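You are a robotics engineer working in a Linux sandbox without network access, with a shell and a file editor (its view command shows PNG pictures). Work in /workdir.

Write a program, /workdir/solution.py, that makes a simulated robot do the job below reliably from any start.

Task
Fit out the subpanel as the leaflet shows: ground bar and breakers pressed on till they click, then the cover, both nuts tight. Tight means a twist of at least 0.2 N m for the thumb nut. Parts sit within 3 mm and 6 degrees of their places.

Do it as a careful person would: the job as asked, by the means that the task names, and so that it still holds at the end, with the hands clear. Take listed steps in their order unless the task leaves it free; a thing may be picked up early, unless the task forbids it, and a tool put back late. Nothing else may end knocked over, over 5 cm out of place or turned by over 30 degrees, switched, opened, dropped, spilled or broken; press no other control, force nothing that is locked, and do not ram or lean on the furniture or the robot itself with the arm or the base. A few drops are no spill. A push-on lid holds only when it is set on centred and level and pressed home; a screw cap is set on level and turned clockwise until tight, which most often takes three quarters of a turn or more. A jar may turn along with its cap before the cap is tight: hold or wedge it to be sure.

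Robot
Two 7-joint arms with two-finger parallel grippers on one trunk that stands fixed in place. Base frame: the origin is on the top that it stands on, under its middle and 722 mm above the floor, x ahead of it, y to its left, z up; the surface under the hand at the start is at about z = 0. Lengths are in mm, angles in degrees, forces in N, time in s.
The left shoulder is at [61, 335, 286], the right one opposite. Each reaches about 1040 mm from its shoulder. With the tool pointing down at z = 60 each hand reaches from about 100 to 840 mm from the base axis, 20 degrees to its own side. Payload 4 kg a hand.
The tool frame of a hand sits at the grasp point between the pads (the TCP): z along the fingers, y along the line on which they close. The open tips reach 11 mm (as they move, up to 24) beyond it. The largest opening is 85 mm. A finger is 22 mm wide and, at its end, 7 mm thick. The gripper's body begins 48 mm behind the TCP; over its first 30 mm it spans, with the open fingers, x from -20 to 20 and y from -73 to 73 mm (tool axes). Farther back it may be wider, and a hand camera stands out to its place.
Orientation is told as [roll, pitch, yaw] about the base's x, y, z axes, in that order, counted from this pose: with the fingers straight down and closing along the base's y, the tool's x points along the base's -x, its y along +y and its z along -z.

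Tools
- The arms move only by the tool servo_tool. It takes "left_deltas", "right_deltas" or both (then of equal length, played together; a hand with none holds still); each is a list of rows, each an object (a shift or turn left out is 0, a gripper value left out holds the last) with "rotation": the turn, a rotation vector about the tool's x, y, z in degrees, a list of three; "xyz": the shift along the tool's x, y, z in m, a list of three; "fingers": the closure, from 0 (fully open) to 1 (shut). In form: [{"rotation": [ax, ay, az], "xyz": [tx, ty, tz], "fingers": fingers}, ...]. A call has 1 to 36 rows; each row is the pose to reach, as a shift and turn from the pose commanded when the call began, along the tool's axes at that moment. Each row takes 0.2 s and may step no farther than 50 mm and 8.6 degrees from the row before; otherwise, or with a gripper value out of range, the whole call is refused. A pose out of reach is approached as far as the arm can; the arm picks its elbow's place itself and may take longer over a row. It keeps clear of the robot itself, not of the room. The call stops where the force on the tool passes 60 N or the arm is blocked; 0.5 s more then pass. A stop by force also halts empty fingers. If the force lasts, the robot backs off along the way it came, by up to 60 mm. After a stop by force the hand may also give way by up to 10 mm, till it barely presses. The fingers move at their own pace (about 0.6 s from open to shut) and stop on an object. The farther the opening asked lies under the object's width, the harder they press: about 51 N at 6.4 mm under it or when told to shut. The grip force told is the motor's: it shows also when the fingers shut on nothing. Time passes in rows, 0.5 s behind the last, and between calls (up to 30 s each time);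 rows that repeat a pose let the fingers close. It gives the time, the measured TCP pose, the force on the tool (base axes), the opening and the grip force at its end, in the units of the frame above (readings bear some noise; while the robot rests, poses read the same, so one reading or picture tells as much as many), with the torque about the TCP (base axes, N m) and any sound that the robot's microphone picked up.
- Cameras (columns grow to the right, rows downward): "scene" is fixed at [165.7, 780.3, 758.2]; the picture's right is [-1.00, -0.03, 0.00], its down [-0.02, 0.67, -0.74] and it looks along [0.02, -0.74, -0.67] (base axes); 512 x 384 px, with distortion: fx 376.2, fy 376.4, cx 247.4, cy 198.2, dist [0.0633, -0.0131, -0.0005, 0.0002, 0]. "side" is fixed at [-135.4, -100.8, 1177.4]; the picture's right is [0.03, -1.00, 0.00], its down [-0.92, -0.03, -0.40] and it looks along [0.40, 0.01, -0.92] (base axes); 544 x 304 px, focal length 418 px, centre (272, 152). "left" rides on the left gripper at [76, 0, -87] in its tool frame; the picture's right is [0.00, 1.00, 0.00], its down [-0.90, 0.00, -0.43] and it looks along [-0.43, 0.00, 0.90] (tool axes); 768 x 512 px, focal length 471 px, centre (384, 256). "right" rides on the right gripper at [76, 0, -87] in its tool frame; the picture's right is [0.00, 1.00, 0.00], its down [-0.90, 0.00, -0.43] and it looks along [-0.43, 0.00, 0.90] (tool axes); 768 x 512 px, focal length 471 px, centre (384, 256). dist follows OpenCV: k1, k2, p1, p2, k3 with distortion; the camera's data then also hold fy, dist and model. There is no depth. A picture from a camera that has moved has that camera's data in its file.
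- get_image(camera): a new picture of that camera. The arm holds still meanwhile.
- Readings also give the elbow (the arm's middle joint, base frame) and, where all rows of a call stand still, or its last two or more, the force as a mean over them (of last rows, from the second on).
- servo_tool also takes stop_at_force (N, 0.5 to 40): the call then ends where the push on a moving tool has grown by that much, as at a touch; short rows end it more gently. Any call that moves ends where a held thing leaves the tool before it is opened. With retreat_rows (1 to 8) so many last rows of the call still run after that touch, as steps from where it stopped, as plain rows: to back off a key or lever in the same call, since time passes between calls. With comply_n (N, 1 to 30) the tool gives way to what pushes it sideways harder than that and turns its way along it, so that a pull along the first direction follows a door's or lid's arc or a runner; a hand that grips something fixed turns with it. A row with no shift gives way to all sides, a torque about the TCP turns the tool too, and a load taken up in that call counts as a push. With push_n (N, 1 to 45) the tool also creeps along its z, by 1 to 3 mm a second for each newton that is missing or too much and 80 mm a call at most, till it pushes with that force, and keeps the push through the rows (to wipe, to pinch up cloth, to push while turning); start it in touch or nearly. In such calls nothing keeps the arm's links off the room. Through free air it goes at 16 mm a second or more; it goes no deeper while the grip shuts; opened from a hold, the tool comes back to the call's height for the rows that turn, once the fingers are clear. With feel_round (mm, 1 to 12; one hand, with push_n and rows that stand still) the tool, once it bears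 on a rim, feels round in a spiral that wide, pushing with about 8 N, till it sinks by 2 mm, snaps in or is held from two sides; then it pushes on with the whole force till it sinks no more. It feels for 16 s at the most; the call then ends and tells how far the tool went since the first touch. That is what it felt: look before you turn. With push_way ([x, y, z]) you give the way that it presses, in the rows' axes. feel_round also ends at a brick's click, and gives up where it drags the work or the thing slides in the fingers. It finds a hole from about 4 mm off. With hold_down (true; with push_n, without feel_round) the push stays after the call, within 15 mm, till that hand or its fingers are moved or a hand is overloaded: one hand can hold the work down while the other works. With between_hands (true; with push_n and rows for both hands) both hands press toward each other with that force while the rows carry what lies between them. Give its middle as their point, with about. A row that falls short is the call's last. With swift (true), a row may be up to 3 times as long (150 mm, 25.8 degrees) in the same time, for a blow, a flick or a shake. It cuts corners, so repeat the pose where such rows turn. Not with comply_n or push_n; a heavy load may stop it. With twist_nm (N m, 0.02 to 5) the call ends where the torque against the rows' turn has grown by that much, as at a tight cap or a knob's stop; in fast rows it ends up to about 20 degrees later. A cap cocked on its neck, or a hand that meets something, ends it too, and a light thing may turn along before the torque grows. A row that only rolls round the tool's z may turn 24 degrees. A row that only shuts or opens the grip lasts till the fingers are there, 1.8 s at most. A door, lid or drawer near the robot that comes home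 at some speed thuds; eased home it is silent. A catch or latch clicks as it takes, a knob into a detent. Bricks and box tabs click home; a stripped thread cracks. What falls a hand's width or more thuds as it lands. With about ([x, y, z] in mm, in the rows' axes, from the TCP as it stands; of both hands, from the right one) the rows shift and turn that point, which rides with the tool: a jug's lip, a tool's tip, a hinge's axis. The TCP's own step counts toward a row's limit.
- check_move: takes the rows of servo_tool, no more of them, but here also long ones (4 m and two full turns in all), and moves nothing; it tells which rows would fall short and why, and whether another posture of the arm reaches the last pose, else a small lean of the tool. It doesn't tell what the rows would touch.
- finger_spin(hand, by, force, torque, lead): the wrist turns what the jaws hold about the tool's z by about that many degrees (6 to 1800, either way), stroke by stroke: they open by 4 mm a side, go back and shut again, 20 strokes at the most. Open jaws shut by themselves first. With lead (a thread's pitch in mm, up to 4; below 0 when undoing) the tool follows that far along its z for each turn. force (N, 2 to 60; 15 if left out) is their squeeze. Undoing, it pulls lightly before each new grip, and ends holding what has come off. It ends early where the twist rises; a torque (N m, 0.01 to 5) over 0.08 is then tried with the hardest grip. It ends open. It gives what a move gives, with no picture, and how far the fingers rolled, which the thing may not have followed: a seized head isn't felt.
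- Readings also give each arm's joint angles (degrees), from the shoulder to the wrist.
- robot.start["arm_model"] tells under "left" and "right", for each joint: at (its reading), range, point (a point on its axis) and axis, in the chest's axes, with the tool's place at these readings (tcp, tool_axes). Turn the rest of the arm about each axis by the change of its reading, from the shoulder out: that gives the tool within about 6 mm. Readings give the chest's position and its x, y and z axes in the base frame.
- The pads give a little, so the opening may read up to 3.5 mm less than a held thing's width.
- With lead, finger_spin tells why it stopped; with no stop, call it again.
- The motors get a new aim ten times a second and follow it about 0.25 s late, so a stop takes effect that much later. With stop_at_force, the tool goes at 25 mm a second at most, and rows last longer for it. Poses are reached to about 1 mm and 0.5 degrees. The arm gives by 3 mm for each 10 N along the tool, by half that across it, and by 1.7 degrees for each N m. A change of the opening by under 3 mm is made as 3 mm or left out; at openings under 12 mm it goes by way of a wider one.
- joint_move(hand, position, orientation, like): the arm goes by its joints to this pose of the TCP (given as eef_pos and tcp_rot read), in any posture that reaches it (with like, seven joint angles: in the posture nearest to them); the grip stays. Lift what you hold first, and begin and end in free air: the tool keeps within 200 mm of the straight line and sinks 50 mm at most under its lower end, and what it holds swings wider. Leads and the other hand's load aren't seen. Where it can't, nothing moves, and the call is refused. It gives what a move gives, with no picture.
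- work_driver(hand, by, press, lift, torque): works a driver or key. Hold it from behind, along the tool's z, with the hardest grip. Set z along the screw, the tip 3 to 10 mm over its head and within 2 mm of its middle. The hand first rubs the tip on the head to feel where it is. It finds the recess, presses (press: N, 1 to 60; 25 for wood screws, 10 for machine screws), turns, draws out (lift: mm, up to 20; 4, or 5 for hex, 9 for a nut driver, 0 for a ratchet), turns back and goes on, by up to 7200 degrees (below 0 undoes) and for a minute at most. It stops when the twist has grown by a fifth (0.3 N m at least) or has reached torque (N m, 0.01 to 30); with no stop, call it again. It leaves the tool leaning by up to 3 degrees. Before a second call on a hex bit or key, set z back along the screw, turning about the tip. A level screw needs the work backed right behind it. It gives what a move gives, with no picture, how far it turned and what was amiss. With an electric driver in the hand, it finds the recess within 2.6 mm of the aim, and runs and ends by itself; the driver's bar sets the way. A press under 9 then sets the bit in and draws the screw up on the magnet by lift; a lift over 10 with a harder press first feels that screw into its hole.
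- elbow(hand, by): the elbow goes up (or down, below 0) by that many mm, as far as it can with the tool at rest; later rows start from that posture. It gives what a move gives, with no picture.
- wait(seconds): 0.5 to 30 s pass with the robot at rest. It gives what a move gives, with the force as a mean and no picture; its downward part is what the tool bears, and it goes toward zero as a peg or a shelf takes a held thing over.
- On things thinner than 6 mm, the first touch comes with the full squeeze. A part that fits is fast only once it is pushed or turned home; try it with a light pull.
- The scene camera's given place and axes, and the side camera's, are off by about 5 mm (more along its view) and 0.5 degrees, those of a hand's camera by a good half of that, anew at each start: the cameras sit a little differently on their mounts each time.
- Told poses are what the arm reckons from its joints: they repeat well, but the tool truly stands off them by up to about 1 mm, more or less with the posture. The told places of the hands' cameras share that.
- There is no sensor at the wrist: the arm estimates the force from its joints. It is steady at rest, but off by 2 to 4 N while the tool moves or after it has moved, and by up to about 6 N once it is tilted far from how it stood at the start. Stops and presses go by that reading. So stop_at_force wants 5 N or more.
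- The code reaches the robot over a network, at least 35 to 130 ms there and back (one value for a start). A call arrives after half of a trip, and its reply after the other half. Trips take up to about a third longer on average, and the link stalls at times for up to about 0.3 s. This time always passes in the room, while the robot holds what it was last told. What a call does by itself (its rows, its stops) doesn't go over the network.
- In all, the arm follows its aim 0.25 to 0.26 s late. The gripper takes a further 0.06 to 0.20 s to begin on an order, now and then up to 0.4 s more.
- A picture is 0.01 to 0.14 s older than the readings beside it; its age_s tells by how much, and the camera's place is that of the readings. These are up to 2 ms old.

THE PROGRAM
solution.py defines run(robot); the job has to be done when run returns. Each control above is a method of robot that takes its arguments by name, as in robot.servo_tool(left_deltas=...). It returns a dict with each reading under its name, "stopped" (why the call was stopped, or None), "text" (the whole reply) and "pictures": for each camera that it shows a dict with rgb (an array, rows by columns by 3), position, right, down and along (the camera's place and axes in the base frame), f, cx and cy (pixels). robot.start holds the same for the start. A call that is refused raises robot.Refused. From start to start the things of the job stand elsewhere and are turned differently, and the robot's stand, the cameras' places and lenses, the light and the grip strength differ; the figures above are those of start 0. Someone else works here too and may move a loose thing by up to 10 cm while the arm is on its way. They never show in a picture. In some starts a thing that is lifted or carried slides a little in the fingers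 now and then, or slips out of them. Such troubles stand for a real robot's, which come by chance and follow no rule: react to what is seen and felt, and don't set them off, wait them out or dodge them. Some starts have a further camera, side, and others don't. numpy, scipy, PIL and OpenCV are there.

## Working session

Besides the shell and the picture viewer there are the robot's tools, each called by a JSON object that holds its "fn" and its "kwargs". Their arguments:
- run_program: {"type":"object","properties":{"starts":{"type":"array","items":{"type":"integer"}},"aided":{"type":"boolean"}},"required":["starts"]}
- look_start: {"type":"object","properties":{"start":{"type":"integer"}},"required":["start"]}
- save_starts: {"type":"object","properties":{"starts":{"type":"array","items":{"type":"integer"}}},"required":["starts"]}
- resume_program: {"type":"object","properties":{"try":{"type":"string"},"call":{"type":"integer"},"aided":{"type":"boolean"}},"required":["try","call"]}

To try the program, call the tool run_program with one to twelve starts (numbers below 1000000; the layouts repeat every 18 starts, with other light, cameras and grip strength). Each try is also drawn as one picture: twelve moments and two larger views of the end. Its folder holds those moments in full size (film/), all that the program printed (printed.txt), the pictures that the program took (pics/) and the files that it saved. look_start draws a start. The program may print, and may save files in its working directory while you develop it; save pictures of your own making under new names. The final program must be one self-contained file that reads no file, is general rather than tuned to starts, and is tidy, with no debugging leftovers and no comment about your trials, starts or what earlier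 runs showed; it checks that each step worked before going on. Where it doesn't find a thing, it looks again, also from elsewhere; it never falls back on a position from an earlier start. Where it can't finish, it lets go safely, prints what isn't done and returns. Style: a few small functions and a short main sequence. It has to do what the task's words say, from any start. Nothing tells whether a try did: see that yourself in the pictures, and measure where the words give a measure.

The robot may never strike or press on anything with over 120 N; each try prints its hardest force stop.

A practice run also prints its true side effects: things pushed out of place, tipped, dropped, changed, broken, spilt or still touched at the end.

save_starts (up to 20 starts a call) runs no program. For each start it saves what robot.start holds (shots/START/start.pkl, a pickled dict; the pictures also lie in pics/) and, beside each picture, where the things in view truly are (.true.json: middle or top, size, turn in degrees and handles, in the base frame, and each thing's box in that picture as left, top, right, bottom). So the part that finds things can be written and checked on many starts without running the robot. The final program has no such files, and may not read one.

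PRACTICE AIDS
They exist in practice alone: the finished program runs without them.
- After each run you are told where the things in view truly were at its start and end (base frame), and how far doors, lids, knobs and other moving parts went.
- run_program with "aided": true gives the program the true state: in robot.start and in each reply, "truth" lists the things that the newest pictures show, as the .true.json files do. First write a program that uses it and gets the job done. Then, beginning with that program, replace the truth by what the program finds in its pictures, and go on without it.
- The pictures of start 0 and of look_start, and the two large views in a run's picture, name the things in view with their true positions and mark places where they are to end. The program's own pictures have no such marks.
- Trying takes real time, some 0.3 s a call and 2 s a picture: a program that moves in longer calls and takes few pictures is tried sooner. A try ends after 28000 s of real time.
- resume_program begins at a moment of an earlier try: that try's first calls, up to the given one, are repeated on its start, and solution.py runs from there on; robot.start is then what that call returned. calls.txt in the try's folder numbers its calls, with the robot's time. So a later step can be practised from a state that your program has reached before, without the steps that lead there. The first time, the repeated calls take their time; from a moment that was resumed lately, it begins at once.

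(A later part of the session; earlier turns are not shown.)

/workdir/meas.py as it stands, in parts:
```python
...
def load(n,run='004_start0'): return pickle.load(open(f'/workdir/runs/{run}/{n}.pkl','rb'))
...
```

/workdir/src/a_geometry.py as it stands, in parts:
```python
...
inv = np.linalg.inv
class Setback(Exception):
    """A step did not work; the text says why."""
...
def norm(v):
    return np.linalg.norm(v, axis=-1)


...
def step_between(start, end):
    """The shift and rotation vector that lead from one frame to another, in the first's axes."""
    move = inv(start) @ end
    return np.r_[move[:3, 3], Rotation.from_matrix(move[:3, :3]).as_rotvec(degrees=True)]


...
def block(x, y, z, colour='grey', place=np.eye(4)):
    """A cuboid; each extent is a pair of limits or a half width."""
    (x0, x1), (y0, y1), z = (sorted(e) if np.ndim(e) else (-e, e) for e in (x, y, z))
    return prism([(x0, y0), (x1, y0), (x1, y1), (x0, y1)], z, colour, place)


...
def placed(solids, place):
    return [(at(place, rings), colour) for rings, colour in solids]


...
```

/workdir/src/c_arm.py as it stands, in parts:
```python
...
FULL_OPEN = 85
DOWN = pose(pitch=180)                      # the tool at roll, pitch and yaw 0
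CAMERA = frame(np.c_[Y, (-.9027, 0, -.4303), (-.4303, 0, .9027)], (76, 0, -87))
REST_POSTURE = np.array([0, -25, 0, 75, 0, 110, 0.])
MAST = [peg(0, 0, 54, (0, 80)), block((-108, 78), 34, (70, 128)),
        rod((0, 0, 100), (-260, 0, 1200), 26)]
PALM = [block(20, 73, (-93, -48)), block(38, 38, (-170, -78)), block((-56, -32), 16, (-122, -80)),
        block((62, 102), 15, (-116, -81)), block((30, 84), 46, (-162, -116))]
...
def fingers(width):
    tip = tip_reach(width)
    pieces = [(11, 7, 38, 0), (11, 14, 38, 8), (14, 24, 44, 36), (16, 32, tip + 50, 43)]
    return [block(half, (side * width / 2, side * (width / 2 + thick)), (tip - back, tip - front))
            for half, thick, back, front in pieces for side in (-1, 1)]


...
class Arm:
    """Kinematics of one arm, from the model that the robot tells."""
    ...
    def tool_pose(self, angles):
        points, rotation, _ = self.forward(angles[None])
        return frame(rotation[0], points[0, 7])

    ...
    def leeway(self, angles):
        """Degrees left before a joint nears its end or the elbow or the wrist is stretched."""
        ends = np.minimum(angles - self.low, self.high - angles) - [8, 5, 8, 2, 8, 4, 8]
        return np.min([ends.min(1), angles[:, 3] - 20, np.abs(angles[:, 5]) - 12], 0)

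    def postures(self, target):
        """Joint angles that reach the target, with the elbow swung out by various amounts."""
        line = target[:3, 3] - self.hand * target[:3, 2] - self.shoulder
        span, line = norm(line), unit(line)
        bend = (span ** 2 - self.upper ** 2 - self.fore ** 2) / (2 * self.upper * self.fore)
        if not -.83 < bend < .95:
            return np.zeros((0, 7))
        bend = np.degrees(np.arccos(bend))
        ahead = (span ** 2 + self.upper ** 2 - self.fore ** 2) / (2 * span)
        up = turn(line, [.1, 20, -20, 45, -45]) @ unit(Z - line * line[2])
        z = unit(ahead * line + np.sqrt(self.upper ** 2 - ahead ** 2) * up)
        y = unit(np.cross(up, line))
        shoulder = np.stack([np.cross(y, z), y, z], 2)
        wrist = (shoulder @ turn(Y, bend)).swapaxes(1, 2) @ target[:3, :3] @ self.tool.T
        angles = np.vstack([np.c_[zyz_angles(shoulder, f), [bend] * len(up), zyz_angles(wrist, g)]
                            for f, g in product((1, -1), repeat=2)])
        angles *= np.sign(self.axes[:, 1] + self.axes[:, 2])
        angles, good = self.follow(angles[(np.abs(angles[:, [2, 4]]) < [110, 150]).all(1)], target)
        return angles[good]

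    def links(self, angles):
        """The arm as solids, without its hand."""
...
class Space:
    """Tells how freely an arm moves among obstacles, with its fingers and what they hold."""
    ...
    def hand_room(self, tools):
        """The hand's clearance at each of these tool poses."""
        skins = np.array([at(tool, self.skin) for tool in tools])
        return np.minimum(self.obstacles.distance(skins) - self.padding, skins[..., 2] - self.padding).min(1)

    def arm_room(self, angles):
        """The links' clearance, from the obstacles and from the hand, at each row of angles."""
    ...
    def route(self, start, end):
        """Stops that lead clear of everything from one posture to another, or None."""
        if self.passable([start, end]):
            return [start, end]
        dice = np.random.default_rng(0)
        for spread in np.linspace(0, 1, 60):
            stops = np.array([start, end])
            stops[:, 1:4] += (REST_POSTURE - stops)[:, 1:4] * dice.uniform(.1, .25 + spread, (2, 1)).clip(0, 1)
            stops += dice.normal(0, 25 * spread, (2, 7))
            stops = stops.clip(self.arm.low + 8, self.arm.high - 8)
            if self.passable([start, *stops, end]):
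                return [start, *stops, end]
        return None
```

```bash
cd /workdir; cat > src/e_hand.py <<'EOF'

# ---------------------------------------------------------------- moving a hand

class Hand:
    """One arm with its gripper and its camera."""

    def __init__(self, robot, side, readings):
        self.robot, self.side, self.readings = robot, side, readings
        self.arm = Arm(robot.start['arm_model'][side], robot.start['chest position'])
        self.aim = self.pose
        self.mount = np.eye(4)
        self.load = []

    @property
    def pose(self):
        roll, pitch, yaw = self.readings[self.side + '_tcp_rot']
        return pose(*self.readings[self.side + '_eef_pos'], yaw, pitch, roll) @ DOWN

    @property
    def angles(self):
        return np.array(self.readings[self.side + '_joint angles'], float)

    @property
    def width(self):
        return float(np.clip(self.readings[self.side + '_width'], 0, FULL_OPEN))

    def solids(self):
        return self.arm.links(self.angles) + placed(PALM + fingers(self.width), self.pose)

    def call(self, control, **arguments):
        try:
            reply = getattr(self.robot, control)(**arguments)
        except self.robot.Refused as refusal:
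            raise Setback(f'{control} was refused: {refusal}') from None
        self.readings.update(reply)
        return reply

    def servo(self, rows, **options):
        reply = self.call('servo_tool', **{self.side + '_deltas': rows}, **options)
        if reply['stopped']:
            self.aim = self.pose
        return reply

    def open(self, width):
        self.servo([{'fingers': float(np.clip(1 - width / FULL_OPEN, 0, 1))}])

    def slide(self, target, stride=20, **options):
        """Moves the tool in a straight line, by so many mm a row."""
        step = step_between(self.aim, target)
        count = int(min(36, max(norm(step[:3]) / stride, norm(step[3:]) / 5) + 1))
        rows = [{'xyz': (part[:3] / 1000).tolist(), 'rotation': part[3:].tolist()}
                for part in np.linspace(0, step, count + 1)[1:]]
        self.aim = target
        return self.servo(rows, **options)

    def travel(self, stops):
        """Moves by the joints through the stops, in pieces short enough to be taken straight."""
        for start, end in zip(stops, stops[1:]):
            for angles in np.linspace(start, end, int(np.abs(end - start).max() / 55) + 2)[1:]:
                target = self.arm.tool_pose(angles)
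                rpy = Rotation.from_matrix((target @ DOWN)[:3, :3]).as_euler('xyz', degrees=True)
                reply = self.call('joint_move', hand=self.side, position=target[:3, 3].tolist(),
                                  orientation=rpy.tolist(), like=angles.tolist())
                self.aim = self.pose if reply['stopped'] else target
                if reply['stopped']:
                    raise Setback(reply['stopped'])

    def effort(self, angles):
        """A rank for rows of joint angles: a short way there, and an easy posture."""
        way = np.abs(angles - self.angles)
        return (way.max(1) + .2 * way.sum(1) + np.abs(angles[:, [2, 4]]) @ [.7, .3]
                + 3 * np.maximum(15 - self.arm.leeway(angles), 0))

EOF
cat > src/x_survey.py <<'EOF'
import pickle,time
def wall(yaw, distance):
    return block((distance, distance + 500), 2000, (0, 2000), place=pose(yaw=yaw))
CAGE=[block(2000,2000,(-10,290)),wall(0,540),wall(45,560),wall(-45,560),wall(90,480),wall(-90,480),wall(180,300)]
def camera_tool(target,distance,bearing,lean,roll):
    return pose(*target,yaw=bearing,pitch=lean)@pose(z=distance)@DOWN@pose(yaw=roll)@inv(CAMERA)
def view(hand,other,target,obst,dist):
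    sp=Space(hand.arm,obst+MAST+other.solids(),85)
    for lean in (0,15,30,42):
        C=[]
        for b,r in product(range(0,360,30),(0,90,180,270) if lean else (0,)):
            T=camera_tool(target,dist/np.cos(np.radians(lean)),b,lean,r)
            if T[2,2]>-.4 or sp.hand_room([T])[0]<10: continue
            Q=hand.arm.postures(T)
            if len(Q): C+=list(Q[sp.arm_room(Q)>10])
        if C:
            C=np.array(C)
            for q in C[np.argsort(hand.effort(C))][:3]:
                stops=sp.route(hand.angles,q)
                if stops:
                    try: hand.travel(stops)
                    except Setback as e: print('  ',e,np.round(stops)); continue
                    print(hand.side,target,'lean',lean,len(stops),q.round(),(hand.angles-q).round(),hand.readings['time_s']); return True
    print(hand.side,target,'no view'); return False
def park(hand,other,obst):
    q=REST_POSTURE.copy(); q[6]=np.clip(hand.angles[6],-120,120)
    sp=Space(hand.arm,obst+MAST+other.solids(),85); stops=sp.route(hand.angles,q); print('park',stops and len(stops)); hand.travel(stops)
def run(robot):
    R=dict(robot.start); H=[Hand(robot,s,R) for s in('left','right')]; n=0
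    for h in H: h.slide(pose(z=max(0,400-h.pose[2,3]))@h.pose)
    park(H[1],H[0],[]); park(H[0],H[1],[])
    for h,o,s in((H[0],H[1],1),(H[1],H[0],-1)):
        for t in [(330,130),(680,160),(380,520),(60,560),(40,140)]:
            if view(h,o,(t[0],t[1]*s,0),CAGE,520):
                pic=robot.get_image(camera=h.side)['pictures'][h.side]
                pickle.dump(dict(pic=pic,side=h.side,readings={k:v for k,v in R.items() if k not in('pictures','truth')}),open(f'view{n:03d}.pkl','wb')); n+=1
        park(h,o,CAGE)
EOF
cat src/a_geometry.py src/c_arm.py src/e_hand.py src/x_survey.py > solution.py
cat > mock0.py <<'EOF'
import pickle,time,numpy as np,sys,os
import solution as S
class Robot:
    class Refused(Exception): pass
    def __init__(s,st):
        s.start=pickle.load(open(f'/workdir/shots/{st}/start.pkl','rb')); s.R={k:v for k,v in s.start.items() if k!='pictures'}
    def joint_move(s,hand,position,orientation,like):
        s.R.update({hand+'_eef_pos':position,hand+'_tcp_rot':orientation,hand+'_joint angles':like}); return s.R
    def servo_tool(s,**k): return s.R
    def get_image(s,camera): return dict(pictures={camera:None})
os.chdir('/tmp'); t=time.time(); S.run(Robot(int(sys.argv[1]))); print(time.time()-t)
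EOF
python mock0.py 0; python mock0.py 15
```

```text
park 2
park 2
left (330, 130, 0) lean 0 2 [ 10.   6.   1.  87. -24.  96. 110.] [0. 0. 0. 0. 0. 0. 0.] 0.0
left (680, 160, 0) lean 30 2 [  1. -11.  -0. 107. -30.  57. 106.] [0. 0. 0. 0. 0. 0. 0.] 0.0
left (380, 520, 0) lean 30 2 [  5. -15.   0.  95.   4.  98. 115.] [0. 0. 0. 0. 0. 0. 0.] 0.0
left (60, 560, 0) lean 30 2 [-10. -25.   0. 100.   5. 107.  71.] [0. 0. 0. 0. 0. 0. 0.] 0.0
left (40, 140, 0) lean 0 2 [  5. -23. -19. 109. -28. 108. 123.] [0. 0. 0. 0. 0. 0. 0.] 0.0
park 2
right (330, -130, 0) lean 0 2 [  9.   6.  -1.  87. -24.  96. 110.] [0. 0. 0. 0. 0. 0. 0.] 0.0
right (680, -160, 0) lean 30 2 [  2. -11.   0. 107. -30.  57. 106.] [0. 0. 0. 0. 0. 0. 0.] 0.0
right (380, -520, 0) lean 30 2 [  6. -15.   0.  95.   4.  98. 115.] [0. 0. 0. 0. 0. 0. 0.] 0.0
right (60, -560, 0) lean 30 2 [ -9. -25.   0. 100.   5. 107.  71.] [0. 0. 0. 0. 0. 0. 0.] 0.0
right (40, -140, 0) lean 0 2 [  5. -23. -19. 109. -28. 108. 123.] [0. 0. 0. 0. 0. 0. 0.] 0.0
park 2
4.4450929164886475
park 2
park 2
left (330, 130, 0) lean 0 2 [  9. -16. -36. 103.   9.  72. -48.] [0. 0. 0. 0. 0. 0. 0.] 0.0
left (680, 160, 0) lean 30 2 [ 10. -18. -36. 124.  47.  39. -77.] [0. 0. 0. 0. 0. 0. 0.] 0.0
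left (380, 520, 0) lean 30 2 [ 51.  -9.  -0. 105.  38.  89. -47.] [0. 0. 0. 0. 0. 0. 0.] 0.0
left (60, 560, 0) lean 42 4 [125.  29.  92.  91.  15. 110. -45.] [0. 0. 0. 0. 0. 0. 0.] 0.0
left (40, 140, 0) lean 15 4 [150.  -2.  -1.  97.  25. 100. -87.] [0. 0. 0. 0. 0. 0. 0.] 0.0
park NoneTraceback (most recent call last):
  File "/workdir/mock0.py", line 11, in <module>
    os.chdir('/tmp'); t=time.time(); S.run(Robot(int(sys.argv[1]))); print(time.time()-t)
                                     ~~~~~^^^^^^^^^^^^^^^^^^^^^^^^^
  File "/workdir/solution.py", line 425, in run
    park(h,o,CAGE)
    ~~~~^^^^^^^^^^
  File "/workdir/solution.py", line 415, in park
    sp=Space(hand.arm,obst+MAST+other.solids(),85); stops=sp.route(hand.angles,q); print('park',stops and len(stops)); hand.travel(stops)
                                                                                                                       ~~~~~~~~~~~^^^^^^^
  File "/workdir/solution.py", line 373, in travel
    for start, end in zip(stops, stops[1:]):
                                 ~~~~~^^^^
TypeError: 'NoneType' object is not subscriptable
```

```bash
cd /workdir; python - <<'EOF'
import re
p='src/e_hand.py'; s=open(p).read()
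s=s.replace("""        return (way.max(1) + .2 * way.sum(1) + np.abs(angles[:, [2, 4]]) @ [.7, .3]
""","""        return (.4 * way.max(1) + .1 * way.sum(1) + np.abs(angles[:, [0, 2, 4]]) @ [.5, .7, .4]
""")
open(p,'w').write(s)
p='src/c_arm.py'; s=open(p).read()
s=s.replace("""            stops[:, 1:4] += (REST_POSTURE - stops)[:, 1:4] * dice.uniform(.1, .25 + spread, (2, 1)).clip(0, 1)
            stops += dice.normal(0, 25 * spread, (2, 7))
""","""            share = dice.uniform(.1, .25 + spread, (2, 1)) * [spread, 1, 1, 1, spread, spread, 0]
            stops += (REST_POSTURE - stops) * share.clip(0, 1) + dice.normal(0, 20 * spread, (2, 7))
""")
s=s.replace("(np.abs(angles[:, [2, 4]]) < [110, 150])","(np.abs(angles[:, [0, 2, 4]]) < [150, 110, 150])")
open(p,'w').write(s)
EOF
cat src/a_geometry.py src/c_arm.py src/e_hand.py src/x_survey.py > solution.py; for s in 15 4 10; do python mock0.py $s | cut -c1-75; done
```

```text
park 2
park 2
left (330, 130, 0) lean 0 2 [  9. -16. -36. 103.   9.  72. -48.] [0. 0. 0. 
left (680, 160, 0) lean 30 2 [44. -1. -2. 99. 26. 52. 10.] [0. 0. 0. 0. 0. 
left (380, 520, 0) lean 15 4 [ -7. -20. -26. 116.  32.  76. -84.] [0. 0. 0.
left (60, 560, 0) lean 30 4 [-10. -25.   0. 100.   5. 107.  71.] [0. 0. 0. 
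left (40, 140, 0) lean 0 4 [ 12. -34.  -6. 114. -29. 104.  96.] [0. 0. 0. 0
park 4
right (330, -130, 0) lean 0 2 [  9.   6.  -1.  87. -24.  96. 110.] [0. 0. 0
right (680, -160, 0) lean 30 2 [  2. -11.   0. 107. -30.  57. 106.] [0. 0. 
right (380, -520, 0) lean 15 4 [ -7. -20. -26. 116.  32.  76. -84.] [0. 0. 
right (60, -560, 0) lean 30 4 [ -9. -25.   0. 100.   5. 107.  71.] [0. 0. 0
right (40, -140, 0) lean 0 4 [ 12. -34.  -6. 114. -29. 104.  96.] [0. 0. 0.
park 4
2.679338216781616
park 2
park 2
left (330, 130, 0) lean 0 2 [  9. -15. -36. 103.   9.  72. -48.] [0. 0. 0. 
left (680, 160, 0) lean 30 2 [44. -1. -2. 99. 26. 52. 10.] [0. 0. 0. 0. 0. 
left (380, 520, 0) lean 15 4 [ -7. -20. -26. 116.  32.  76. -84.] [0. 0. 0.
left (60, 560, 0) lean 30 4 [-10. -25.   0. 100.   5. 107.  71.] [0. 0. 0. 
left (40, 140, 0) lean 0 4 [ 12. -34.  -6. 114. -29. 104.  96.] [0. 0. 0. 0
park 4
right (330, -130, 0) lean 0 2 [  9.   6.  -1.  87. -24.  96. 110.] [0. 0. 0
right (680, -160, 0) lean 30 2 [  2. -11.   0. 107. -30.  57. 106.] [0. 0. 
right (380, -520, 0) lean 15 4 [ -7. -20. -26. 116.  32.  76. -84.] [0. 0. 
right (60, -560, 0) lean 30 4 [ -9. -25.   0. 100.   5. 107.  71.] [0. 0. 0
right (40, -140, 0) lean 0 4 [ 12. -34.  -6. 114. -29. 104.  96.] [0. 0. 0.
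park 4
2.414700984954834
park 2
park 2
left (330, 130, 0) lean 0 2 [ 10.   6.   1.  87. -24.  96. 110.] [0. 0. 0. 
left (680, 160, 0) lean 30 2 [  1. -10.  -0. 107. -30.  57. 106.] [0. 0. 0.
left (380, 520, 0) lean 15 4 [ -7. -20. -26. 116.  32.  76. -84.] [0. 0. 0.
left (60, 560, 0) lean 30 4 [-10. -25.   0. 100.   5. 107.  71.] [0. 0. 0. 
left (40, 140, 0) lean 0 4 [ 12. -34.  -6. 114. -29. 104.  96.] [0. 0. 0. 0
park 4
right (330, -130, 0) lean 0 2 [  9.   6.  -1.  87. -24.  96. 110.] [0. 0. 0
right (680, -160, 0) lean 30 2 [  2. -11.   0. 107. -30.  57. 106.] [0. 0. 
right (380, -520, 0) lean 15 4 [ -7. -20. -26. 116.  32.  76. -84.] [0. 0. 
right (60, -560, 0) lean 30 4 [ -9. -25.   0. 100.   5. 107.  71.] [0. 0. 0
right (40, -140, 0) lean 0 4 [ 12. -34.  -6. 114. -29. 104.  96.] [0. 0. 0.
park 4
1.9255247116088867
```

{"fn": "run_program", "kwargs": {"starts": [0,1,2,3,4,5,6,7,8]}}

```text
start 0: the program ran to its end; ended at 107 s after 53 calls; force stops 0; side effects: none; picture: runs/009_start0/film.png
truly, at the start (base frame, mm): panel cover middle [303.0, -480.0, 24.0], turned 26.0 degrees; forty amp breaker middle [394.0, 351.0, 25.0], turned 162.0 degrees; twenty amp breaker middle [270.0, -8.0, 37.0], turned 68.0 degrees; twenty amp breaker middle [134.0, 32.0, 12.0], turned 96.0 degrees; fifteen amp breaker middle [453.0, -34.0, 12.0], turned -130.0 degrees; twenty amp breaker middle [288.0, 377.0, 12.0], turned -79.0 degrees; fifteen amp breaker middle [134.0, 181.0, 12.0], turned 170.0 degrees; fifteen amp breaker middle [333.0, 146.0, 12.0], turned -135.0 degrees; ground bar middle [516.0, 103.0, 8.0], turned 116.0 degrees; thumb nut middle [531.0, 210.0, 9.0], turned -15.0 degrees; thumb nut middle [397.0, 245.0, 9.0], turned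 -66.0 degrees; subpanel leaflet middle [670.0, -195.0, 133.0], turned -94.0 degrees; batten rest middle [364.0, -507.0, 6.0], turned -63.0 degrees
truly, at the end (base frame, mm): panel cover middle [303.0, -480.0, 24.0], turned 26.0 degrees; forty amp breaker middle [394.0, 351.0, 25.0], turned 162.0 degrees; twenty amp breaker middle [270.0, -8.0, 37.0], turned 68.0 degrees; twenty amp breaker middle [134.0, 32.0, 12.0], turned 96.0 degrees; fifteen amp breaker middle [453.0, -34.0, 12.0], turned -130.0 degrees; twenty amp breaker middle [288.0, 377.0, 12.0], turned -79.0 degrees; fifteen amp breaker middle [134.0, 181.0, 12.0], turned 170.0 degrees; fifteen amp breaker middle [333.0, 146.0, 12.0], turned -135.0 degrees; ground bar middle [516.0, 103.0, 8.0], turned 116.0 degrees; thumb nut middle [531.0, 210.0, 9.0], turned -15.0 degrees; thumb nut middle [397.0, 245.0, 9.0], turned -66.0 degrees
park 2
park 2
left (330, 130, 0) lean 0 2 [ 10.   6.   1.  87. -24.  96. 110.] [-2.  0. -2. -0.  0. -0. -0.] 12.5
left (680, 160, 0) lean 30 2 [  1. -11.  -0. 107. -30.  57. 106.] [ 2.  0.  2. -0.  1. -0. -1.] 15.4
left (380, 520, 0) lean 15 4 [ -7. -20. -26. 116.  32.  76. -84.] [-1. -0. -0.  0. -0. -0.  0.] 31.3
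left (60, 560, 0) lean 30 4 [-10. -25.   0. 100.   5. 107.  71.] [ 2. -0.  1.  0.  0.  0. -1.] 45.0
left (40, 140, 0) lean 0 4 [ 12. -34.  -6. 114. -29. 104.  96.] [ 0. -0.  0. -0.  0. -0. -0.] 52.5
park 4
right (330, -130, 0) lean 0 2 [  9.   6.  -1.  87. -24.  96. 110.] [-1.  0. -1.  0.  0. -0.  0.] 61.0
right (680, -160, 0) lean 30 2 [  2. -11.   0. 107. -30.  57. 106.] [ 1. -0.  1.  0.  0. -0. -0.] 63.9
right (380, -520, 0) lean 15 4 [ -7. -20. -26. 116.  32.  76. -84.] [-1. -0. -0.  0. -0. -0.  0.] 79.7
right (60, -560, 0) lean 30 4 [ -9. -25.   0. 100.   5. 107.  71.] [ 2. -0.  1.  0.  0. -0. -1.] 93.4
right (40, -140, 0) lean 0 4 [ 12. -34.  -6. 114. -29. 104.  96.] [ 0.  0.  0. -0.  0. -0. -0.] 100.9
park 4

start 1: the program ran to its end; ended at 107 s after 52 calls; force stops 0; side effects: none; picture: runs/009_start1/film.png
truly, at the start (base frame, mm): panel cover middle [217.0, -579.0, 20.0], turned 138.0 degrees; forty amp breaker middle [145.0, 196.0, 25.0], turned 20.0 degrees; twenty amp breaker middle [241.0, 304.0, 12.0], turned 161.0 degrees; twenty amp breaker middle [360.0, 67.0, 12.0], turned 95.0 degrees; fifteen amp breaker middle [133.0, -16.0, 12.0], turned -83.0 degrees; twenty amp breaker middle [231.0, 27.0, 12.0], turned 89.0 degrees; fifteen amp breaker middle [331.0, 179.0, 12.0], turned 146.0 degrees; fifteen amp breaker middle [477.0, 180.0, 12.0], turned -32.0 degrees; ground bar middle [400.0, 313.0, 8.0], turned -176.0 degrees; thumb nut middle [562.0, -33.0, 9.0], turned 75.0 degrees; thumb nut middle [429.0, -29.0, 9.0], turned -22.0 degrees; subpanel leaflet middle [546.0, -290.0, 133.0], turned -80.0 degrees
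truly, at the end (base frame, mm): panel cover middle [217.0, -579.0, 20.0], turned 138.0 degrees; forty amp breaker middle [145.0, 196.0, 25.0], turned 20.0 degrees; twenty amp breaker middle [241.0, 304.0, 12.0], turned 161.0 degrees; twenty amp breaker middle [360.0, 67.0, 12.0], turned 95.0 degrees; fifteen amp breaker middle [133.0, -16.0, 12.0], turned -83.0 degrees; twenty amp breaker middle [231.0, 27.0, 12.0], turned 89.0 degrees; fifteen amp breaker middle [331.0, 179.0, 12.0], turned 146.0 degrees; fifteen amp breaker middle [477.0, 180.0, 12.0], turned -32.0 degrees; ground bar middle [400.0, 313.0, 8.0], turned -176.0 degrees; thumb nut middle [562.0, -33.0, 9.0], turned 75.0 degrees; thumb nut middle [429.0, -29.0, 9.0], turned -22.0 degrees
park 2
park 2
left (330, 130, 0) lean 0 2 [ 10.   6.   1.  87. -24.  96. 110.] [-2.  0. -2. -0.  0. -0. -0.] 10.5
left (680, 160, 0) lean 30 2 [  1. -11.  -0. 107. -30.  57. 106.] [ 2.  0.  2. -0.  0.  0. -0.] 13.4
left (380, 520, 0) lean 15 4 [ -7. -20. -26. 116.  32.  76. -84.] [-1. -0. -0.  0. -0. -0.  1.] 29.6
left (60, 560, 0) lean 30 4 [-10. -25.   0. 100.   5. 107.  71.] [ 2.  0.  1. -0.  0.  0. -1.] 43.6
left (40, 140, 0) lean 0 4 [ 12. -34.  -6. 114. -29. 104.  96.] [ 1. -0.  0.  0.  0. -0. -1.] 51.3
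park 4
right (330, -130, 0) lean 0 2 [  9.   6.  -1.  87. -24.  96. 110.] [-1.  0. -1. -0.  0.  0. -0.] 59.9
right (680, -160, 0) lean 30 2 [  2. -11.   0. 107. -30.  57. 106.] [ 1.  0.  1. -0.  0. -0. -0.] 62.8
right (380, -520, 0) lean 15 4 [ -7. -20. -26. 116.  32.  76. -84.] [-1. -0. -0.  0. -0. -1.  1.] 78.8
right (60, -560, 0) lean 30 4 [ -9. -25.   0. 100.   5. 107.  71.] [ 2. -0.  1.  0.  0.  0. -1.] 92.8
right (40, -140, 0) lean 0 4 [ 12. -34.  -6. 114. -29. 104.  96.] [ 1. -0.  0.  0.  0. -0. -0.] 100.3
park 4

start 2: the program ran to its end; ended at 106 s after 52 calls; force stops 0; side effects: none; picture: runs/009_start2/film.png
truly, at the start (base frame, mm): panel cover middle [323.0, -477.0, 20.0], turned -75.0 degrees; forty amp breaker middle [496.0, 195.0, 25.0], turned 152.0 degrees; twenty amp breaker middle [286.0, 340.0, 12.0], turned -135.0 degrees; twenty amp breaker middle [429.0, 355.0, 12.0], turned 121.0 degrees; fifteen amp breaker middle [22.0, 109.0, 12.0], turned 8.0 degrees; twenty amp breaker middle [383.0, 7.0, 12.0], turned -90.0 degrees; fifteen amp breaker middle [387.0, 168.0, 12.0], turned 35.0 degrees; fifteen amp breaker middle [19.0, 217.0, 12.0], turned 81.0 degrees; ground bar middle [426.0, -118.0, 8.0], turned -32.0 degrees; thumb nut middle [116.0, 105.0, 9.0], turned 18.0 degrees; thumb nut middle [450.0, 67.0, 9.0], turned 160.0 degrees; subpanel leaflet middle [617.0, -196.0, 133.0], turned -85.0 degrees; batten rest middle [334.0, -449.0, 6.0], turned -96.0 degrees
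truly, at the end (base frame, mm): panel cover middle [323.0, -477.0, 20.0], turned -75.0 degrees; forty amp breaker middle [496.0, 195.0, 25.0], turned 152.0 degrees; twenty amp breaker middle [286.0, 340.0, 12.0], turned -135.0 degrees; twenty amp breaker middle [429.0, 355.0, 12.0], turned 121.0 degrees; fifteen amp breaker middle [22.0, 109.0, 12.0], turned 8.0 degrees; twenty amp breaker middle [383.0, 7.0, 12.0], turned -90.0 degrees; fifteen amp breaker middle [387.0, 168.0, 12.0], turned 35.0 degrees; fifteen amp breaker middle [19.0, 217.0, 12.0], turned 81.0 degrees; ground bar middle [426.0, -118.0, 8.0], turned -32.0 degrees; thumb nut middle [116.0, 105.0, 9.0], turned 18.0 degrees; thumb nut middle [450.0, 67.0, 9.0], turned 160.0 degrees
park 2
park 2
left (330, 130, 0) lean 0 2 [ 10.   6.   1.  87. -24.  96. 110.] [-2.  0. -3. -0.  0. -0. -0.] 10.6
left (680, 160, 0) lean 30 2 [  1. -10.  -0. 107. -30.  57. 106.] [ 2. -0.  1.  0.  0. -0. -0.] 13.4
left (380, 520, 0) lean 15 4 [ -7. -20. -26. 116.  32.  76. -84.] [-1. -0. -0. -0. -0. -0.  1.] 29.5
left (60, 560, 0) lean 30 4 [-10. -25.   0. 100.   5. 107.  71.] [ 2. -0.  1.  0.  0.  0. -1.] 43.4
left (40, 140, 0) lean 0 4 [ 12. -34.  -6. 114. -29. 104.  96.] [ 1. -0.  0.  0.  0. -0. -1.] 51.0
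park 4
right (330, -130, 0) lean 0 2 [  9.   6.  -1.  87. -24.  96. 110.] [-1.  0. -1. -0.  0.  0. -0.] 59.5
right (680, -160, 0) lean 30 2 [  2. -10.   0. 107. -30.  57. 106.] [ 1. -0.  1.  0.  0. -0. -0.] 62.3
right (380, -520, 0) lean 15 4 [ -7. -20. -26. 116.  32.  76. -84.] [-1. -0.  0.  0. -0. -1.  1.] 78.2
right (60, -560, 0) lean 30 4 [ -9. -25.   0. 100.   5. 107.  71.] [ 2.  0.  1.  0.  0.  0. -1.] 92.0
right (40, -140, 0) lean 0 4 [ 12. -34.  -6. 114. -29. 104.  96.] [ 1. -0.  1.  0. -0. -0. -0.] 99.5
park 4

start 3: the program ran to its end; ended at 99 s after 50 calls; force stops 0; side effects: none; picture: runs/009_start3/film.png
truly, at the start (base frame, mm): panel cover middle [318.0, -605.0, 21.0], turned 111.0 degrees; forty amp breaker middle [342.0, -53.0, 25.0], turned 137.0 degrees; twenty amp breaker middle [596.0, 36.0, 12.0], turned -62.0 degrees; twenty amp breaker middle [70.0, 108.0, 12.0], turned 163.0 degrees; fifteen amp breaker middle [470.0, -148.0, 12.0], turned -100.0 degrees; twenty amp breaker middle [91.0, -94.0, 12.0], turned 180.0 degrees; fifteen amp breaker middle [391.0, 87.0, 12.0], turned -105.0 degrees; fifteen amp breaker middle [240.0, 158.0, 12.0], turned -85.0 degrees; ground bar middle [241.0, 17.0, 8.0], turned 77.0 degrees; thumb nut middle [213.0, -102.0, 9.0], turned 123.0 degrees; thumb nut middle [462.0, -26.0, 9.0], turned -168.0 degrees; subpanel leaflet middle [669.0, -320.0, 133.0], turned -95.0 degrees; batten rest middle [327.0, -542.0, 6.0], turned -65.0 degrees
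truly, at the end (base frame, mm): panel cover middle [318.0, -605.0, 21.0], turned 111.0 degrees; forty amp breaker middle [342.0, -53.0, 25.0], turned 137.0 degrees; twenty amp breaker middle [596.0, 36.0, 12.0], turned -62.0 degrees; twenty amp breaker middle [70.0, 108.0, 12.0], turned 163.0 degrees; fifteen amp breaker middle [470.0, -148.0, 12.0], turned -100.0 degrees; twenty amp breaker middle [91.0, -94.0, 12.0], turned 180.0 degrees; fifteen amp breaker middle [391.0, 87.0, 12.0], turned -105.0 degrees; fifteen amp breaker middle [240.0, 158.0, 12.0], turned -85.0 degrees; ground bar middle [241.0, 17.0, 8.0], turned 77.0 degrees; thumb nut middle [213.0, -102.0, 9.0], turned 123.0 degrees; thumb nut middle [462.0, -26.0, 9.0], turned -168.0 degrees
park 2
park 2
left (330, 130, 0) lean 0 2 [ 10.   6.   1.  87. -24.  96. 110.] [-2.  0. -2.  0.  0. -0.  0.] 13.6
left (680, 160, 0) lean 30 2 [  1. -11.  -0. 107. -30.  57. 106.] [ 2.  0.  2. -0.  0. -0. -0.] 16.5
left (380, 520, 0) lean 15 4 [ -7. -20. -26. 116.  32.  76. -84.] [-1. -0. -1.  0.  0. -0. -0.] 32.4
left (60, 560, 0) lean 30 4 [-10. -25.   0. 100.   4. 107.  71.] [ 2. -0.  1.  0.  0. -0. -1.] 46.4
left (40, 140, 0) lean 0 4 [ 12. -34.  -6. 114. -29. 104.  96.] [ 1. -0.  0.  0.  0. -0. -0.] 53.9
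park 4
right (330, -130, 0) lean 0 2 [  9. -16. -36. 103.   9.  72. -48.] [-0. -0. -0.  0. -0. -0.  0.] 65.5
right (680, -160, 0) lean 30 2 [ 10. -18. -36. 124.  47.  39. -77.] [-2. -0. -1. -0. -1. -0.  1.] 68.2
right (380, -520, 0) lean 15 2 [ -7. -20. -26. 116.  32.  76. -84.] [-1. -0. -1.  0. -0. -0.  0.] 70.9
right (60, -560, 0) lean 30 4 [-10. -25.   0. 100.   5. 107.  71.] [ 2. -0.  1. -0.  0.  0. -1.] 84.7
right (40, -140, 0) lean 0 4 [ 12. -34.  -6. 114. -29. 104.  96.] [ 1.  0.  0.  0.  0. -0. -1.] 92.2
park 4

start 4: the program ran to its end; ended at 106 s after 53 calls; force stops 0; side effects: none; picture: runs/009_start4/film.png
truly, at the start (base frame, mm): panel cover middle [363.0, -372.0, 22.0], turned 3.0 degrees; forty amp breaker middle [474.0, 452.0, 25.0], turned 137.0 degrees; twenty amp breaker middle [470.0, 113.0, 12.0], turned -75.0 degrees; twenty amp breaker middle [449.0, -98.0, 12.0], turned -116.0 degrees; fifteen amp breaker middle [260.0, 275.0, 12.0], turned -22.0 degrees; twenty amp breaker middle [483.0, 319.0, 12.0], turned -29.0 degrees; fifteen amp breaker middle [602.0, 193.0, 12.0], turned 1.0 degrees; fifteen amp breaker middle [284.0, 445.0, 12.0], turned 27.0 degrees; ground bar middle [120.0, 205.0, 8.0], turned -124.0 degrees; thumb nut middle [276.0, 172.0, 9.0], turned -34.0 degrees; thumb nut middle [374.0, 125.0, 9.0], turned 112.0 degrees; subpanel leaflet middle [660.0, -93.0, 133.0], turned -86.0 degrees
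truly, at the end (base frame, mm): panel cover middle [363.0, -372.0, 22.0], turned 3.0 degrees; forty amp breaker middle [474.0, 452.0, 25.0], turned 137.0 degrees; twenty amp breaker middle [470.0, 113.0, 12.0], turned -75.0 degrees; twenty amp breaker middle [449.0, -98.0, 12.0], turned -116.0 degrees; fifteen amp breaker middle [260.0, 275.0, 12.0], turned -22.0 degrees; twenty amp breaker middle [483.0, 319.0, 12.0], turned -29.0 degrees; fifteen amp breaker middle [602.0, 193.0, 12.0], turned 1.0 degrees; fifteen amp breaker middle [284.0, 445.0, 12.0], turned 27.0 degrees; ground bar middle [120.0, 205.0, 8.0], turned -124.0 degrees; thumb nut middle [276.0, 172.0, 9.0], turned -34.0 degrees; thumb nut middle [374.0, 125.0, 9.0], turned 112.0 degrees
park 2
park 2
left (330, 130, 0) lean 0 2 [  9. -15. -36. 103.   9.  72. -48.] [-0. -0. -0.  0.  0. -0. -0.] 14.9
left (680, 160, 0) lean 30 2 [44. -1. -2. 99. 26. 52. 10.] [-8.  0. -7. -0. -0.  0.  1.] 19.4
left (380, 520, 0) lean 15 4 [ -7. -20. -26. 116.  32.  76. -84.] [-1. -0. -1. -0. -0. -0.  1.] 30.2
left (60, 560, 0) lean 30 4 [-10. -25.   0. 100.   5. 107.  71.] [ 2. -0.  1.  0.  0. -0. -1.] 43.9
left (40, 140, 0) lean 0 4 [ 12. -34.  -6. 114. -29. 104.  96.] [ 0. -0.  1.  0. -0. -0. -0.] 51.4
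park 4
right (330, -130, 0) lean 0 2 [  9.   6.  -1.  87. -24.  96. 110.] [ 0.  0. -0.  0. -0.  0.  0.] 59.8
right (680, -160, 0) lean 30 2 [  2. -11.   0. 107. -30.  57. 106.] [ 2.  0.  2. -0.  1. -0. -0.] 62.6
right (380, -520, 0) lean 15 4 [ -7. -20. -26. 116.  32.  76. -84.] [-1. -0. -0.  0. -0. -0.  1.] 78.4
right (60, -560, 0) lean 30 4 [ -9. -25.   0. 100.   5. 107.  71.] [ 2. -0.  1.  0.  0.  0. -1.] 92.2
right (40, -140, 0) lean 0 4 [ 12. -34.  -6. 114. -29. 104.  96.] [ 1. -0.  0. -0.  0. -0. -1.] 99.6
park 4

start 5: the program ran to its end; ended at 108 s after 53 calls; force stops 0; side effects: none; picture: runs/009_start5/film.png
truly, at the start (base frame, mm): panel cover middle [314.0, -499.0, 23.0], turned -176.0 degrees; forty amp breaker middle [157.0, 207.0, 25.0], turned 45.0 degrees; twenty amp breaker middle [524.0, 130.0, 12.0], turned 4.0 degrees; twenty amp breaker middle [381.0, 181.0, 12.0], turned 82.0 degrees; fifteen amp breaker middle [184.0, 61.0, 12.0], turned 117.0 degrees; twenty amp breaker middle [454.0, 2.0, 12.0], turned 159.0 degrees; fifteen amp breaker middle [313.0, 62.0, 12.0], turned -44.0 degrees; fifteen amp breaker middle [363.0, 301.0, 12.0], turned -34.0 degrees; ground bar middle [575.0, 246.0, 8.0], turned 158.0 degrees; thumb nut middle [191.0, 340.0, 9.0], turned 146.0 degrees; thumb nut middle [291.0, 161.0, 9.0], turned -36.0 degrees; subpanel leaflet middle [647.0, -232.0, 133.0], turned -91.0 degrees; batten rest middle [374.0, -449.0, 6.0], turned -78.0 degrees
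truly, at the end (base frame, mm): panel cover middle [314.0, -499.0, 23.0], turned -176.0 degrees; forty amp breaker middle [157.0, 207.0, 25.0], turned 45.0 degrees; twenty amp breaker middle [524.0, 130.0, 12.0], turned 4.0 degrees; twenty amp breaker middle [381.0, 181.0, 12.0], turned 82.0 degrees; fifteen amp breaker middle [184.0, 61.0, 12.0], turned 117.0 degrees; twenty amp breaker middle [454.0, 2.0, 12.0], turned 159.0 degrees; fifteen amp breaker middle [313.0, 62.0, 12.0], turned -44.0 degrees; fifteen amp breaker middle [363.0, 301.0, 12.0], turned -34.0 degrees; ground bar middle [575.0, 246.0, 8.0], turned 158.0 degrees; thumb nut middle [191.0, 340.0, 9.0], turned 146.0 degrees; thumb nut middle [291.0, 161.0, 9.0], turned -36.0 degrees
park 2
park 2
left (330, 130, 0) lean 0 2 [ 10.   6.   1.  87. -24.  96. 110.] [-2.  0. -2. -0.  0. -0. -0.] 12.1
left (680, 160, 0) lean 30 2 [  1. -10.  -0. 107. -30.  57. 106.] [ 2.  0.  1. -0.  1.  0. -1.] 15.0
left (380, 520, 0) lean 15 4 [ -7. -20. -26. 116.  32.  76. -84.] [-1. -0. -0.  0. -0. -0.  0.] 31.0
left (60, 560, 0) lean 30 4 [-10. -25.   0. 100.   5. 107.  71.] [ 2. -0.  1.  0.  0.  0. -1.] 44.9
left (40, 140, 0) lean 0 4 [ 12. -34.  -6. 114. -29. 104.  96.] [ 1.  0.  0.  0.  0. -0. -1.] 52.4
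park 4
right (330, -130, 0) lean 0 2 [  9.   6.  -1.  87. -24.  96. 110.] [-1.  0. -1. -0.  0. -0. -1.] 61.0
right (680, -160, 0) lean 30 2 [  2. -11.   0. 107. -30.  57. 106.] [ 1.  0.  1. -0.  1.  0. -0.] 63.9
right (380, -520, 0) lean 15 4 [ -7. -20. -26. 116.  32.  76. -84.] [-1. -0. -0. -0. -0. -0.  0.] 80.0
right (60, -560, 0) lean 30 4 [ -9. -25.   0. 100.   5. 107.  71.] [ 2. -0.  1.  0.  0.  0. -1.] 93.8
right (40, -140, 0) lean 0 4 [ 12. -34.  -6. 114. -29. 104.  96.] [ 1. -0.  0.  0. -0. -0. -0.] 101.3
park 4

start 6: the program ran to its end; ended at 95 s after 47 calls; force stops 0; side effects: none; picture: runs/009_start6/film.png
truly, at the start (base frame, mm): panel cover middle [321.0, -248.0, 21.0], turned -78.0 degrees; forty amp breaker middle [410.0, 658.0, 25.0], turned -90.0 degrees; twenty amp breaker middle [264.0, 644.0, 12.0], turned -6.0 degrees; twenty amp breaker middle [105.0, 441.0, 12.0], turned -162.0 degrees; fifteen amp breaker middle [153.0, 557.0, 12.0], turned -74.0 degrees; twenty amp breaker middle [406.0, 392.0, 12.0], turned 167.0 degrees; fifteen amp breaker middle [110.0, 217.0, 12.0], turned -9.0 degrees; fifteen amp breaker middle [584.0, 408.0, 12.0], turned 88.0 degrees; ground bar middle [462.0, 125.0, 8.0], turned 43.0 degrees; thumb nut middle [165.0, 296.0, 9.0], turned -122.0 degrees; thumb nut middle [343.0, 310.0, 9.0], turned -4.0 degrees; subpanel leaflet middle [646.0, 62.0, 133.0], turned -90.0 degrees; batten rest middle [369.0, -195.0, 6.0], turned -81.0 degrees
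truly, at the end (base frame, mm): panel cover middle [321.0, -248.0, 21.0], turned -78.0 degrees; forty amp breaker middle [410.0, 658.0, 25.0], turned -90.0 degrees; twenty amp breaker middle [264.0, 644.0, 12.0], turned -6.0 degrees; twenty amp breaker middle [105.0, 441.0, 12.0], turned -162.0 degrees; fifteen amp breaker middle [153.0, 557.0, 12.0], turned -74.0 degrees; twenty amp breaker middle [406.0, 392.0, 12.0], turned 167.0 degrees; fifteen amp breaker middle [110.0, 217.0, 12.0], turned -9.0 degrees; fifteen amp breaker middle [584.0, 408.0, 12.0], turned 88.0 degrees; ground bar middle [462.0, 125.0, 8.0], turned 43.0 degrees; thumb nut middle [165.0, 296.0, 9.0], turned -122.0 degrees; thumb nut middle [343.0, 310.0, 9.0], turned -4.0 degrees
park 2
park 2
left (330, 130, 0) lean 0 2 [ 10. -16. -36. 103.   9.  72. -48.] [-1.  0. -1. -0.  0.  0. -0.] 15.0
left (680, 160, 0) lean 30 2 [45. -1. -2. 99. 26. 52. 10.] [-10.   0. -10.  -0.  -0.   0.  -0.] 19.7
left (380, 520, 0) lean 30 2 [  5. -15.   0.  95.   4.  98. 115.] [ 2. -0.  1.  0.  0. -0. -1.] 27.5
left (60, 560, 0) lean 30 2 [-10. -25.   0. 100.   5. 107.  71.] [-1. -0. -0.  0. -0. -0.  1.] 30.7
left (40, 140, 0) lean 0 4 [ 12. -34.  -6. 114. -29. 104.  96.] [ 1.  0.  0.  0.  0. -0. -0.] 38.5
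park 4
right (330, -130, 0) lean 0 2 [  9.   6.  -1.  87. -24.  96. 110.] [-1.  0. -1. -0. -0.  0.  0.] 47.4
right (680, -160, 0) lean 30 2 [  2. -11.   0. 107. -30.  57. 106.] [ 1.  0.  1. -0.  0. -0. -1.] 50.4
right (380, -520, 0) lean 15 4 [ -7. -20. -26. 116.  32.  76. -84.] [-1.  0. -1. -0. -0.  0.  0.] 66.7
right (60, -560, 0) lean 30 4 [ -9. -25.   0. 100.   5. 107.  71.] [ 2. -0.  1.  0.  0.  0. -1.] 80.8
right (40, -140, 0) lean 0 4 [ 13. -34.  -6. 114. -29. 104.  96.] [ 0. -0.  0.  0. -0. -0. -0.] 88.5
park 4

start 7: the program ran to its end; ended at 105 s after 52 calls; force stops 0; side effects: none; picture: runs/009_start7/film.png
truly, at the start (base frame, mm): panel cover middle [265.0, -302.0, 23.0], turned 106.0 degrees; forty amp breaker middle [355.0, 469.0, 25.0], turned -168.0 degrees; twenty amp breaker middle [528.0, 290.0, 12.0], turned -115.0 degrees; twenty amp breaker middle [260.0, 181.0, 37.0], turned -85.0 degrees; fifteen amp breaker middle [382.0, 352.0, 12.0], turned -52.0 degrees; twenty amp breaker middle [219.0, 408.0, 12.0], turned -23.0 degrees; fifteen amp breaker middle [477.0, 182.0, 12.0], turned 96.0 degrees; fifteen amp breaker middle [501.0, 106.0, 12.0], turned 173.0 degrees; ground bar middle [99.0, 179.0, 8.0], turned 126.0 degrees; thumb nut middle [275.0, 538.0, 9.0], turned -119.0 degrees; thumb nut middle [366.0, 234.0, 9.0], turned -19.0 degrees; subpanel leaflet middle [677.0, -50.0, 133.0], turned -89.0 degrees
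truly, at the end (base frame, mm): panel cover middle [265.0, -302.0, 23.0], turned 106.0 degrees; forty amp breaker middle [355.0, 469.0, 25.0], turned -168.0 degrees; twenty amp breaker middle [528.0, 290.0, 12.0], turned -115.0 degrees; twenty amp breaker middle [260.0, 181.0, 37.0], turned -85.0 degrees; fifteen amp breaker middle [382.0, 352.0, 12.0], turned -52.0 degrees; twenty amp breaker middle [219.0, 408.0, 12.0], turned -23.0 degrees; fifteen amp breaker middle [477.0, 182.0, 12.0], turned 96.0 degrees; fifteen amp breaker middle [501.0, 106.0, 12.0], turned 173.0 degrees; ground bar middle [99.0, 179.0, 8.0], turned 126.0 degrees; thumb nut middle [275.0, 538.0, 9.0], turned -119.0 degrees; thumb nut middle [366.0, 234.0, 9.0], turned -19.0 degrees
park 2
park 2
left (330, 130, 0) lean 0 2 [  9. -15. -36. 103.   9.  72. -48.] [ 0.  0.  0.  0.  0. -0. -0.] 12.8
left (680, 160, 0) lean 30 2 [44. -1. -2. 99. 26. 52. 10.] [-8.  0. -8. -0.  0. -0. -0.] 17.4
left (380, 520, 0) lean 15 4 [ -7. -20. -26. 116.  32.  76. -84.] [-1. -0. -1. -0. -0. -0.  0.] 28.3
left (60, 560, 0) lean 30 4 [-10. -25.   0. 100.   5. 107.  71.] [ 2. -0.  1.  0.  0. -0. -1.] 42.2
left (40, 140, 0) lean 0 4 [ 12. -34.  -6. 114. -29. 104.  96.] [ 1. -0.  1.  0.  0. -0. -0.] 49.8
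park 4
right (330, -130, 0) lean 0 2 [  9.   6.  -1.  87. -24.  96. 110.] [-0.  0. -1. -0.  0.  0. -0.] 58.5
right (680, -160, 0) lean 30 2 [  2. -11.   0. 107. -30.  57. 106.] [ 2.  0.  1.  0.  0. -0. -0.] 61.3
right (380, -520, 0) lean 15 4 [ -7. -20. -26. 116.  32.  76. -84.] [-1. -0. -0. -0. -0. -0.  0.] 77.3
right (60, -560, 0) lean 30 4 [ -9. -25.   0. 100.   5. 107.  71.] [ 2. -0.  1.  0.  0.  0. -1.] 91.1
right (40, -140, 0) lean 0 4 [ 12. -34.  -6. 114. -29. 104.  96.] [ 1. -0.  0.  0.  0. -0. -0.] 98.7
park 4

start 8: the program ran to its end; ended at 110 s after 52 calls; force stops 0; side effects: none; picture: runs/009_start8/film.png
truly, at the start (base frame, mm): panel cover middle [881.0, -68.0, 19.0], turned 3.0 degrees; forty amp breaker middle [183.0, -45.0, 25.0], turned -110.0 degrees; twenty amp breaker middle [118.0, -202.0, 12.0], turned 167.0 degrees; twenty amp breaker middle [406.0, -226.0, 12.0], turned -66.0 degrees; fifteen amp breaker middle [575.0, 152.0, 12.0], turned -109.0 degrees; twenty amp breaker middle [375.0, 65.0, 12.0], turned -83.0 degrees; fifteen amp breaker middle [112.0, 202.0, 12.0], turned -68.0 degrees; fifteen amp breaker middle [368.0, 340.0, 12.0], turned 90.0 degrees; ground bar middle [253.0, 99.0, 8.0], turned 159.0 degrees; thumb nut middle [98.0, 10.0, 9.0], turned -92.0 degrees; thumb nut middle [80.0, -117.0, 9.0], turned 165.0 degrees; subpanel leaflet middle [651.0, 336.0, 133.0], turned -4.0 degrees
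truly, at the end (base frame, mm): panel cover middle [881.0, -68.0, 19.0], turned 3.0 degrees; forty amp breaker middle [183.0, -45.0, 25.0], turned -110.0 degrees; twenty amp breaker middle [118.0, -202.0, 12.0], turned 167.0 degrees; twenty amp breaker middle [406.0, -226.0, 12.0], turned -66.0 degrees; fifteen amp breaker middle [575.0, 152.0, 12.0], turned -109.0 degrees; twenty amp breaker middle [375.0, 65.0, 12.0], turned -83.0 degrees; fifteen amp breaker middle [112.0, 202.0, 12.0], turned -68.0 degrees; fifteen amp breaker middle [368.0, 340.0, 12.0], turned 90.0 degrees; ground bar middle [253.0, 99.0, 8.0], turned 159.0 degrees; thumb nut middle [98.0, 10.0, 9.0], turned -92.0 degrees; thumb nut middle [80.0, -117.0, 9.0], turned 165.0 degrees
park 2
park 2
left (330, 130, 0) lean 0 2 [ 10.   6.   1.  87. -24.  96. 110.] [-2.  0. -2. -0.  0. -0. -0.] 12.2
left (680, 160, 0) lean 30 2 [  1. -11.  -0. 107. -30.  57. 106.] [ 2. -0.  2.  0.  0. -0. -0.] 15.1
left (380, 520, 0) lean 15 4 [ -7. -20. -26. 116.  32.  76. -84.] [-1. -0. -1.  0. -0. -0.  0.] 31.5
left (60, 560, 0) lean 30 4 [-10. -25.   0. 100.   5. 107.  71.] [ 2. -0.  1.  0.  0. -0. -1.] 45.6
left (40, 140, 0) lean 0 4 [ 12. -34.  -6. 114. -29. 104.  96.] [ 1. -0.  0.  0.  0. -0. -0.] 53.3
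park 4
right (330, -130, 0) lean 0 2 [  9.   6.  -1.  87. -24.  96. 110.] [-1.  0. -1. -0.  0. -0. -0.] 62.2
right (680, -160, 0) lean 30 2 [  2. -11.   0. 107. -30.  57. 106.] [ 1.  0.  1. -0.  0.  0. -0.] 65.2
right (380, -520, 0) lean 15 4 [ -7. -20. -26. 116.  32.  76. -84.] [-1. -0. -0.  0. -0. -0.  0.] 81.4
right (60, -560, 0) lean 30 4 [ -9. -25.   0. 100.   5. 107.  71.] [ 2. -0.  1.  0.  0. -0. -1.] 95.4
right (40, -140, 0) lean 0 4 [ 12. -34.  -6. 114. -29. 104.  96.] [ 0. -0.  0.  0.  0. -0. -0.] 103.0
park 4
```

```bash
ls /workdir/runs
```

```text
002_start0
004_start0
005_start0
006_start0
007_start0
008_start18
009_start0
009_start1
009_start2
009_start3
009_start4
009_start5
009_start6
009_start7
009_start8
```

```bash
cd /workdir
cat >> solution.py <<'EOF'
import builtins
def print(*a):
    with open('log.txt','a') as f: builtins.print(*a,file=f)
EOF
```

```text
(no output)
```

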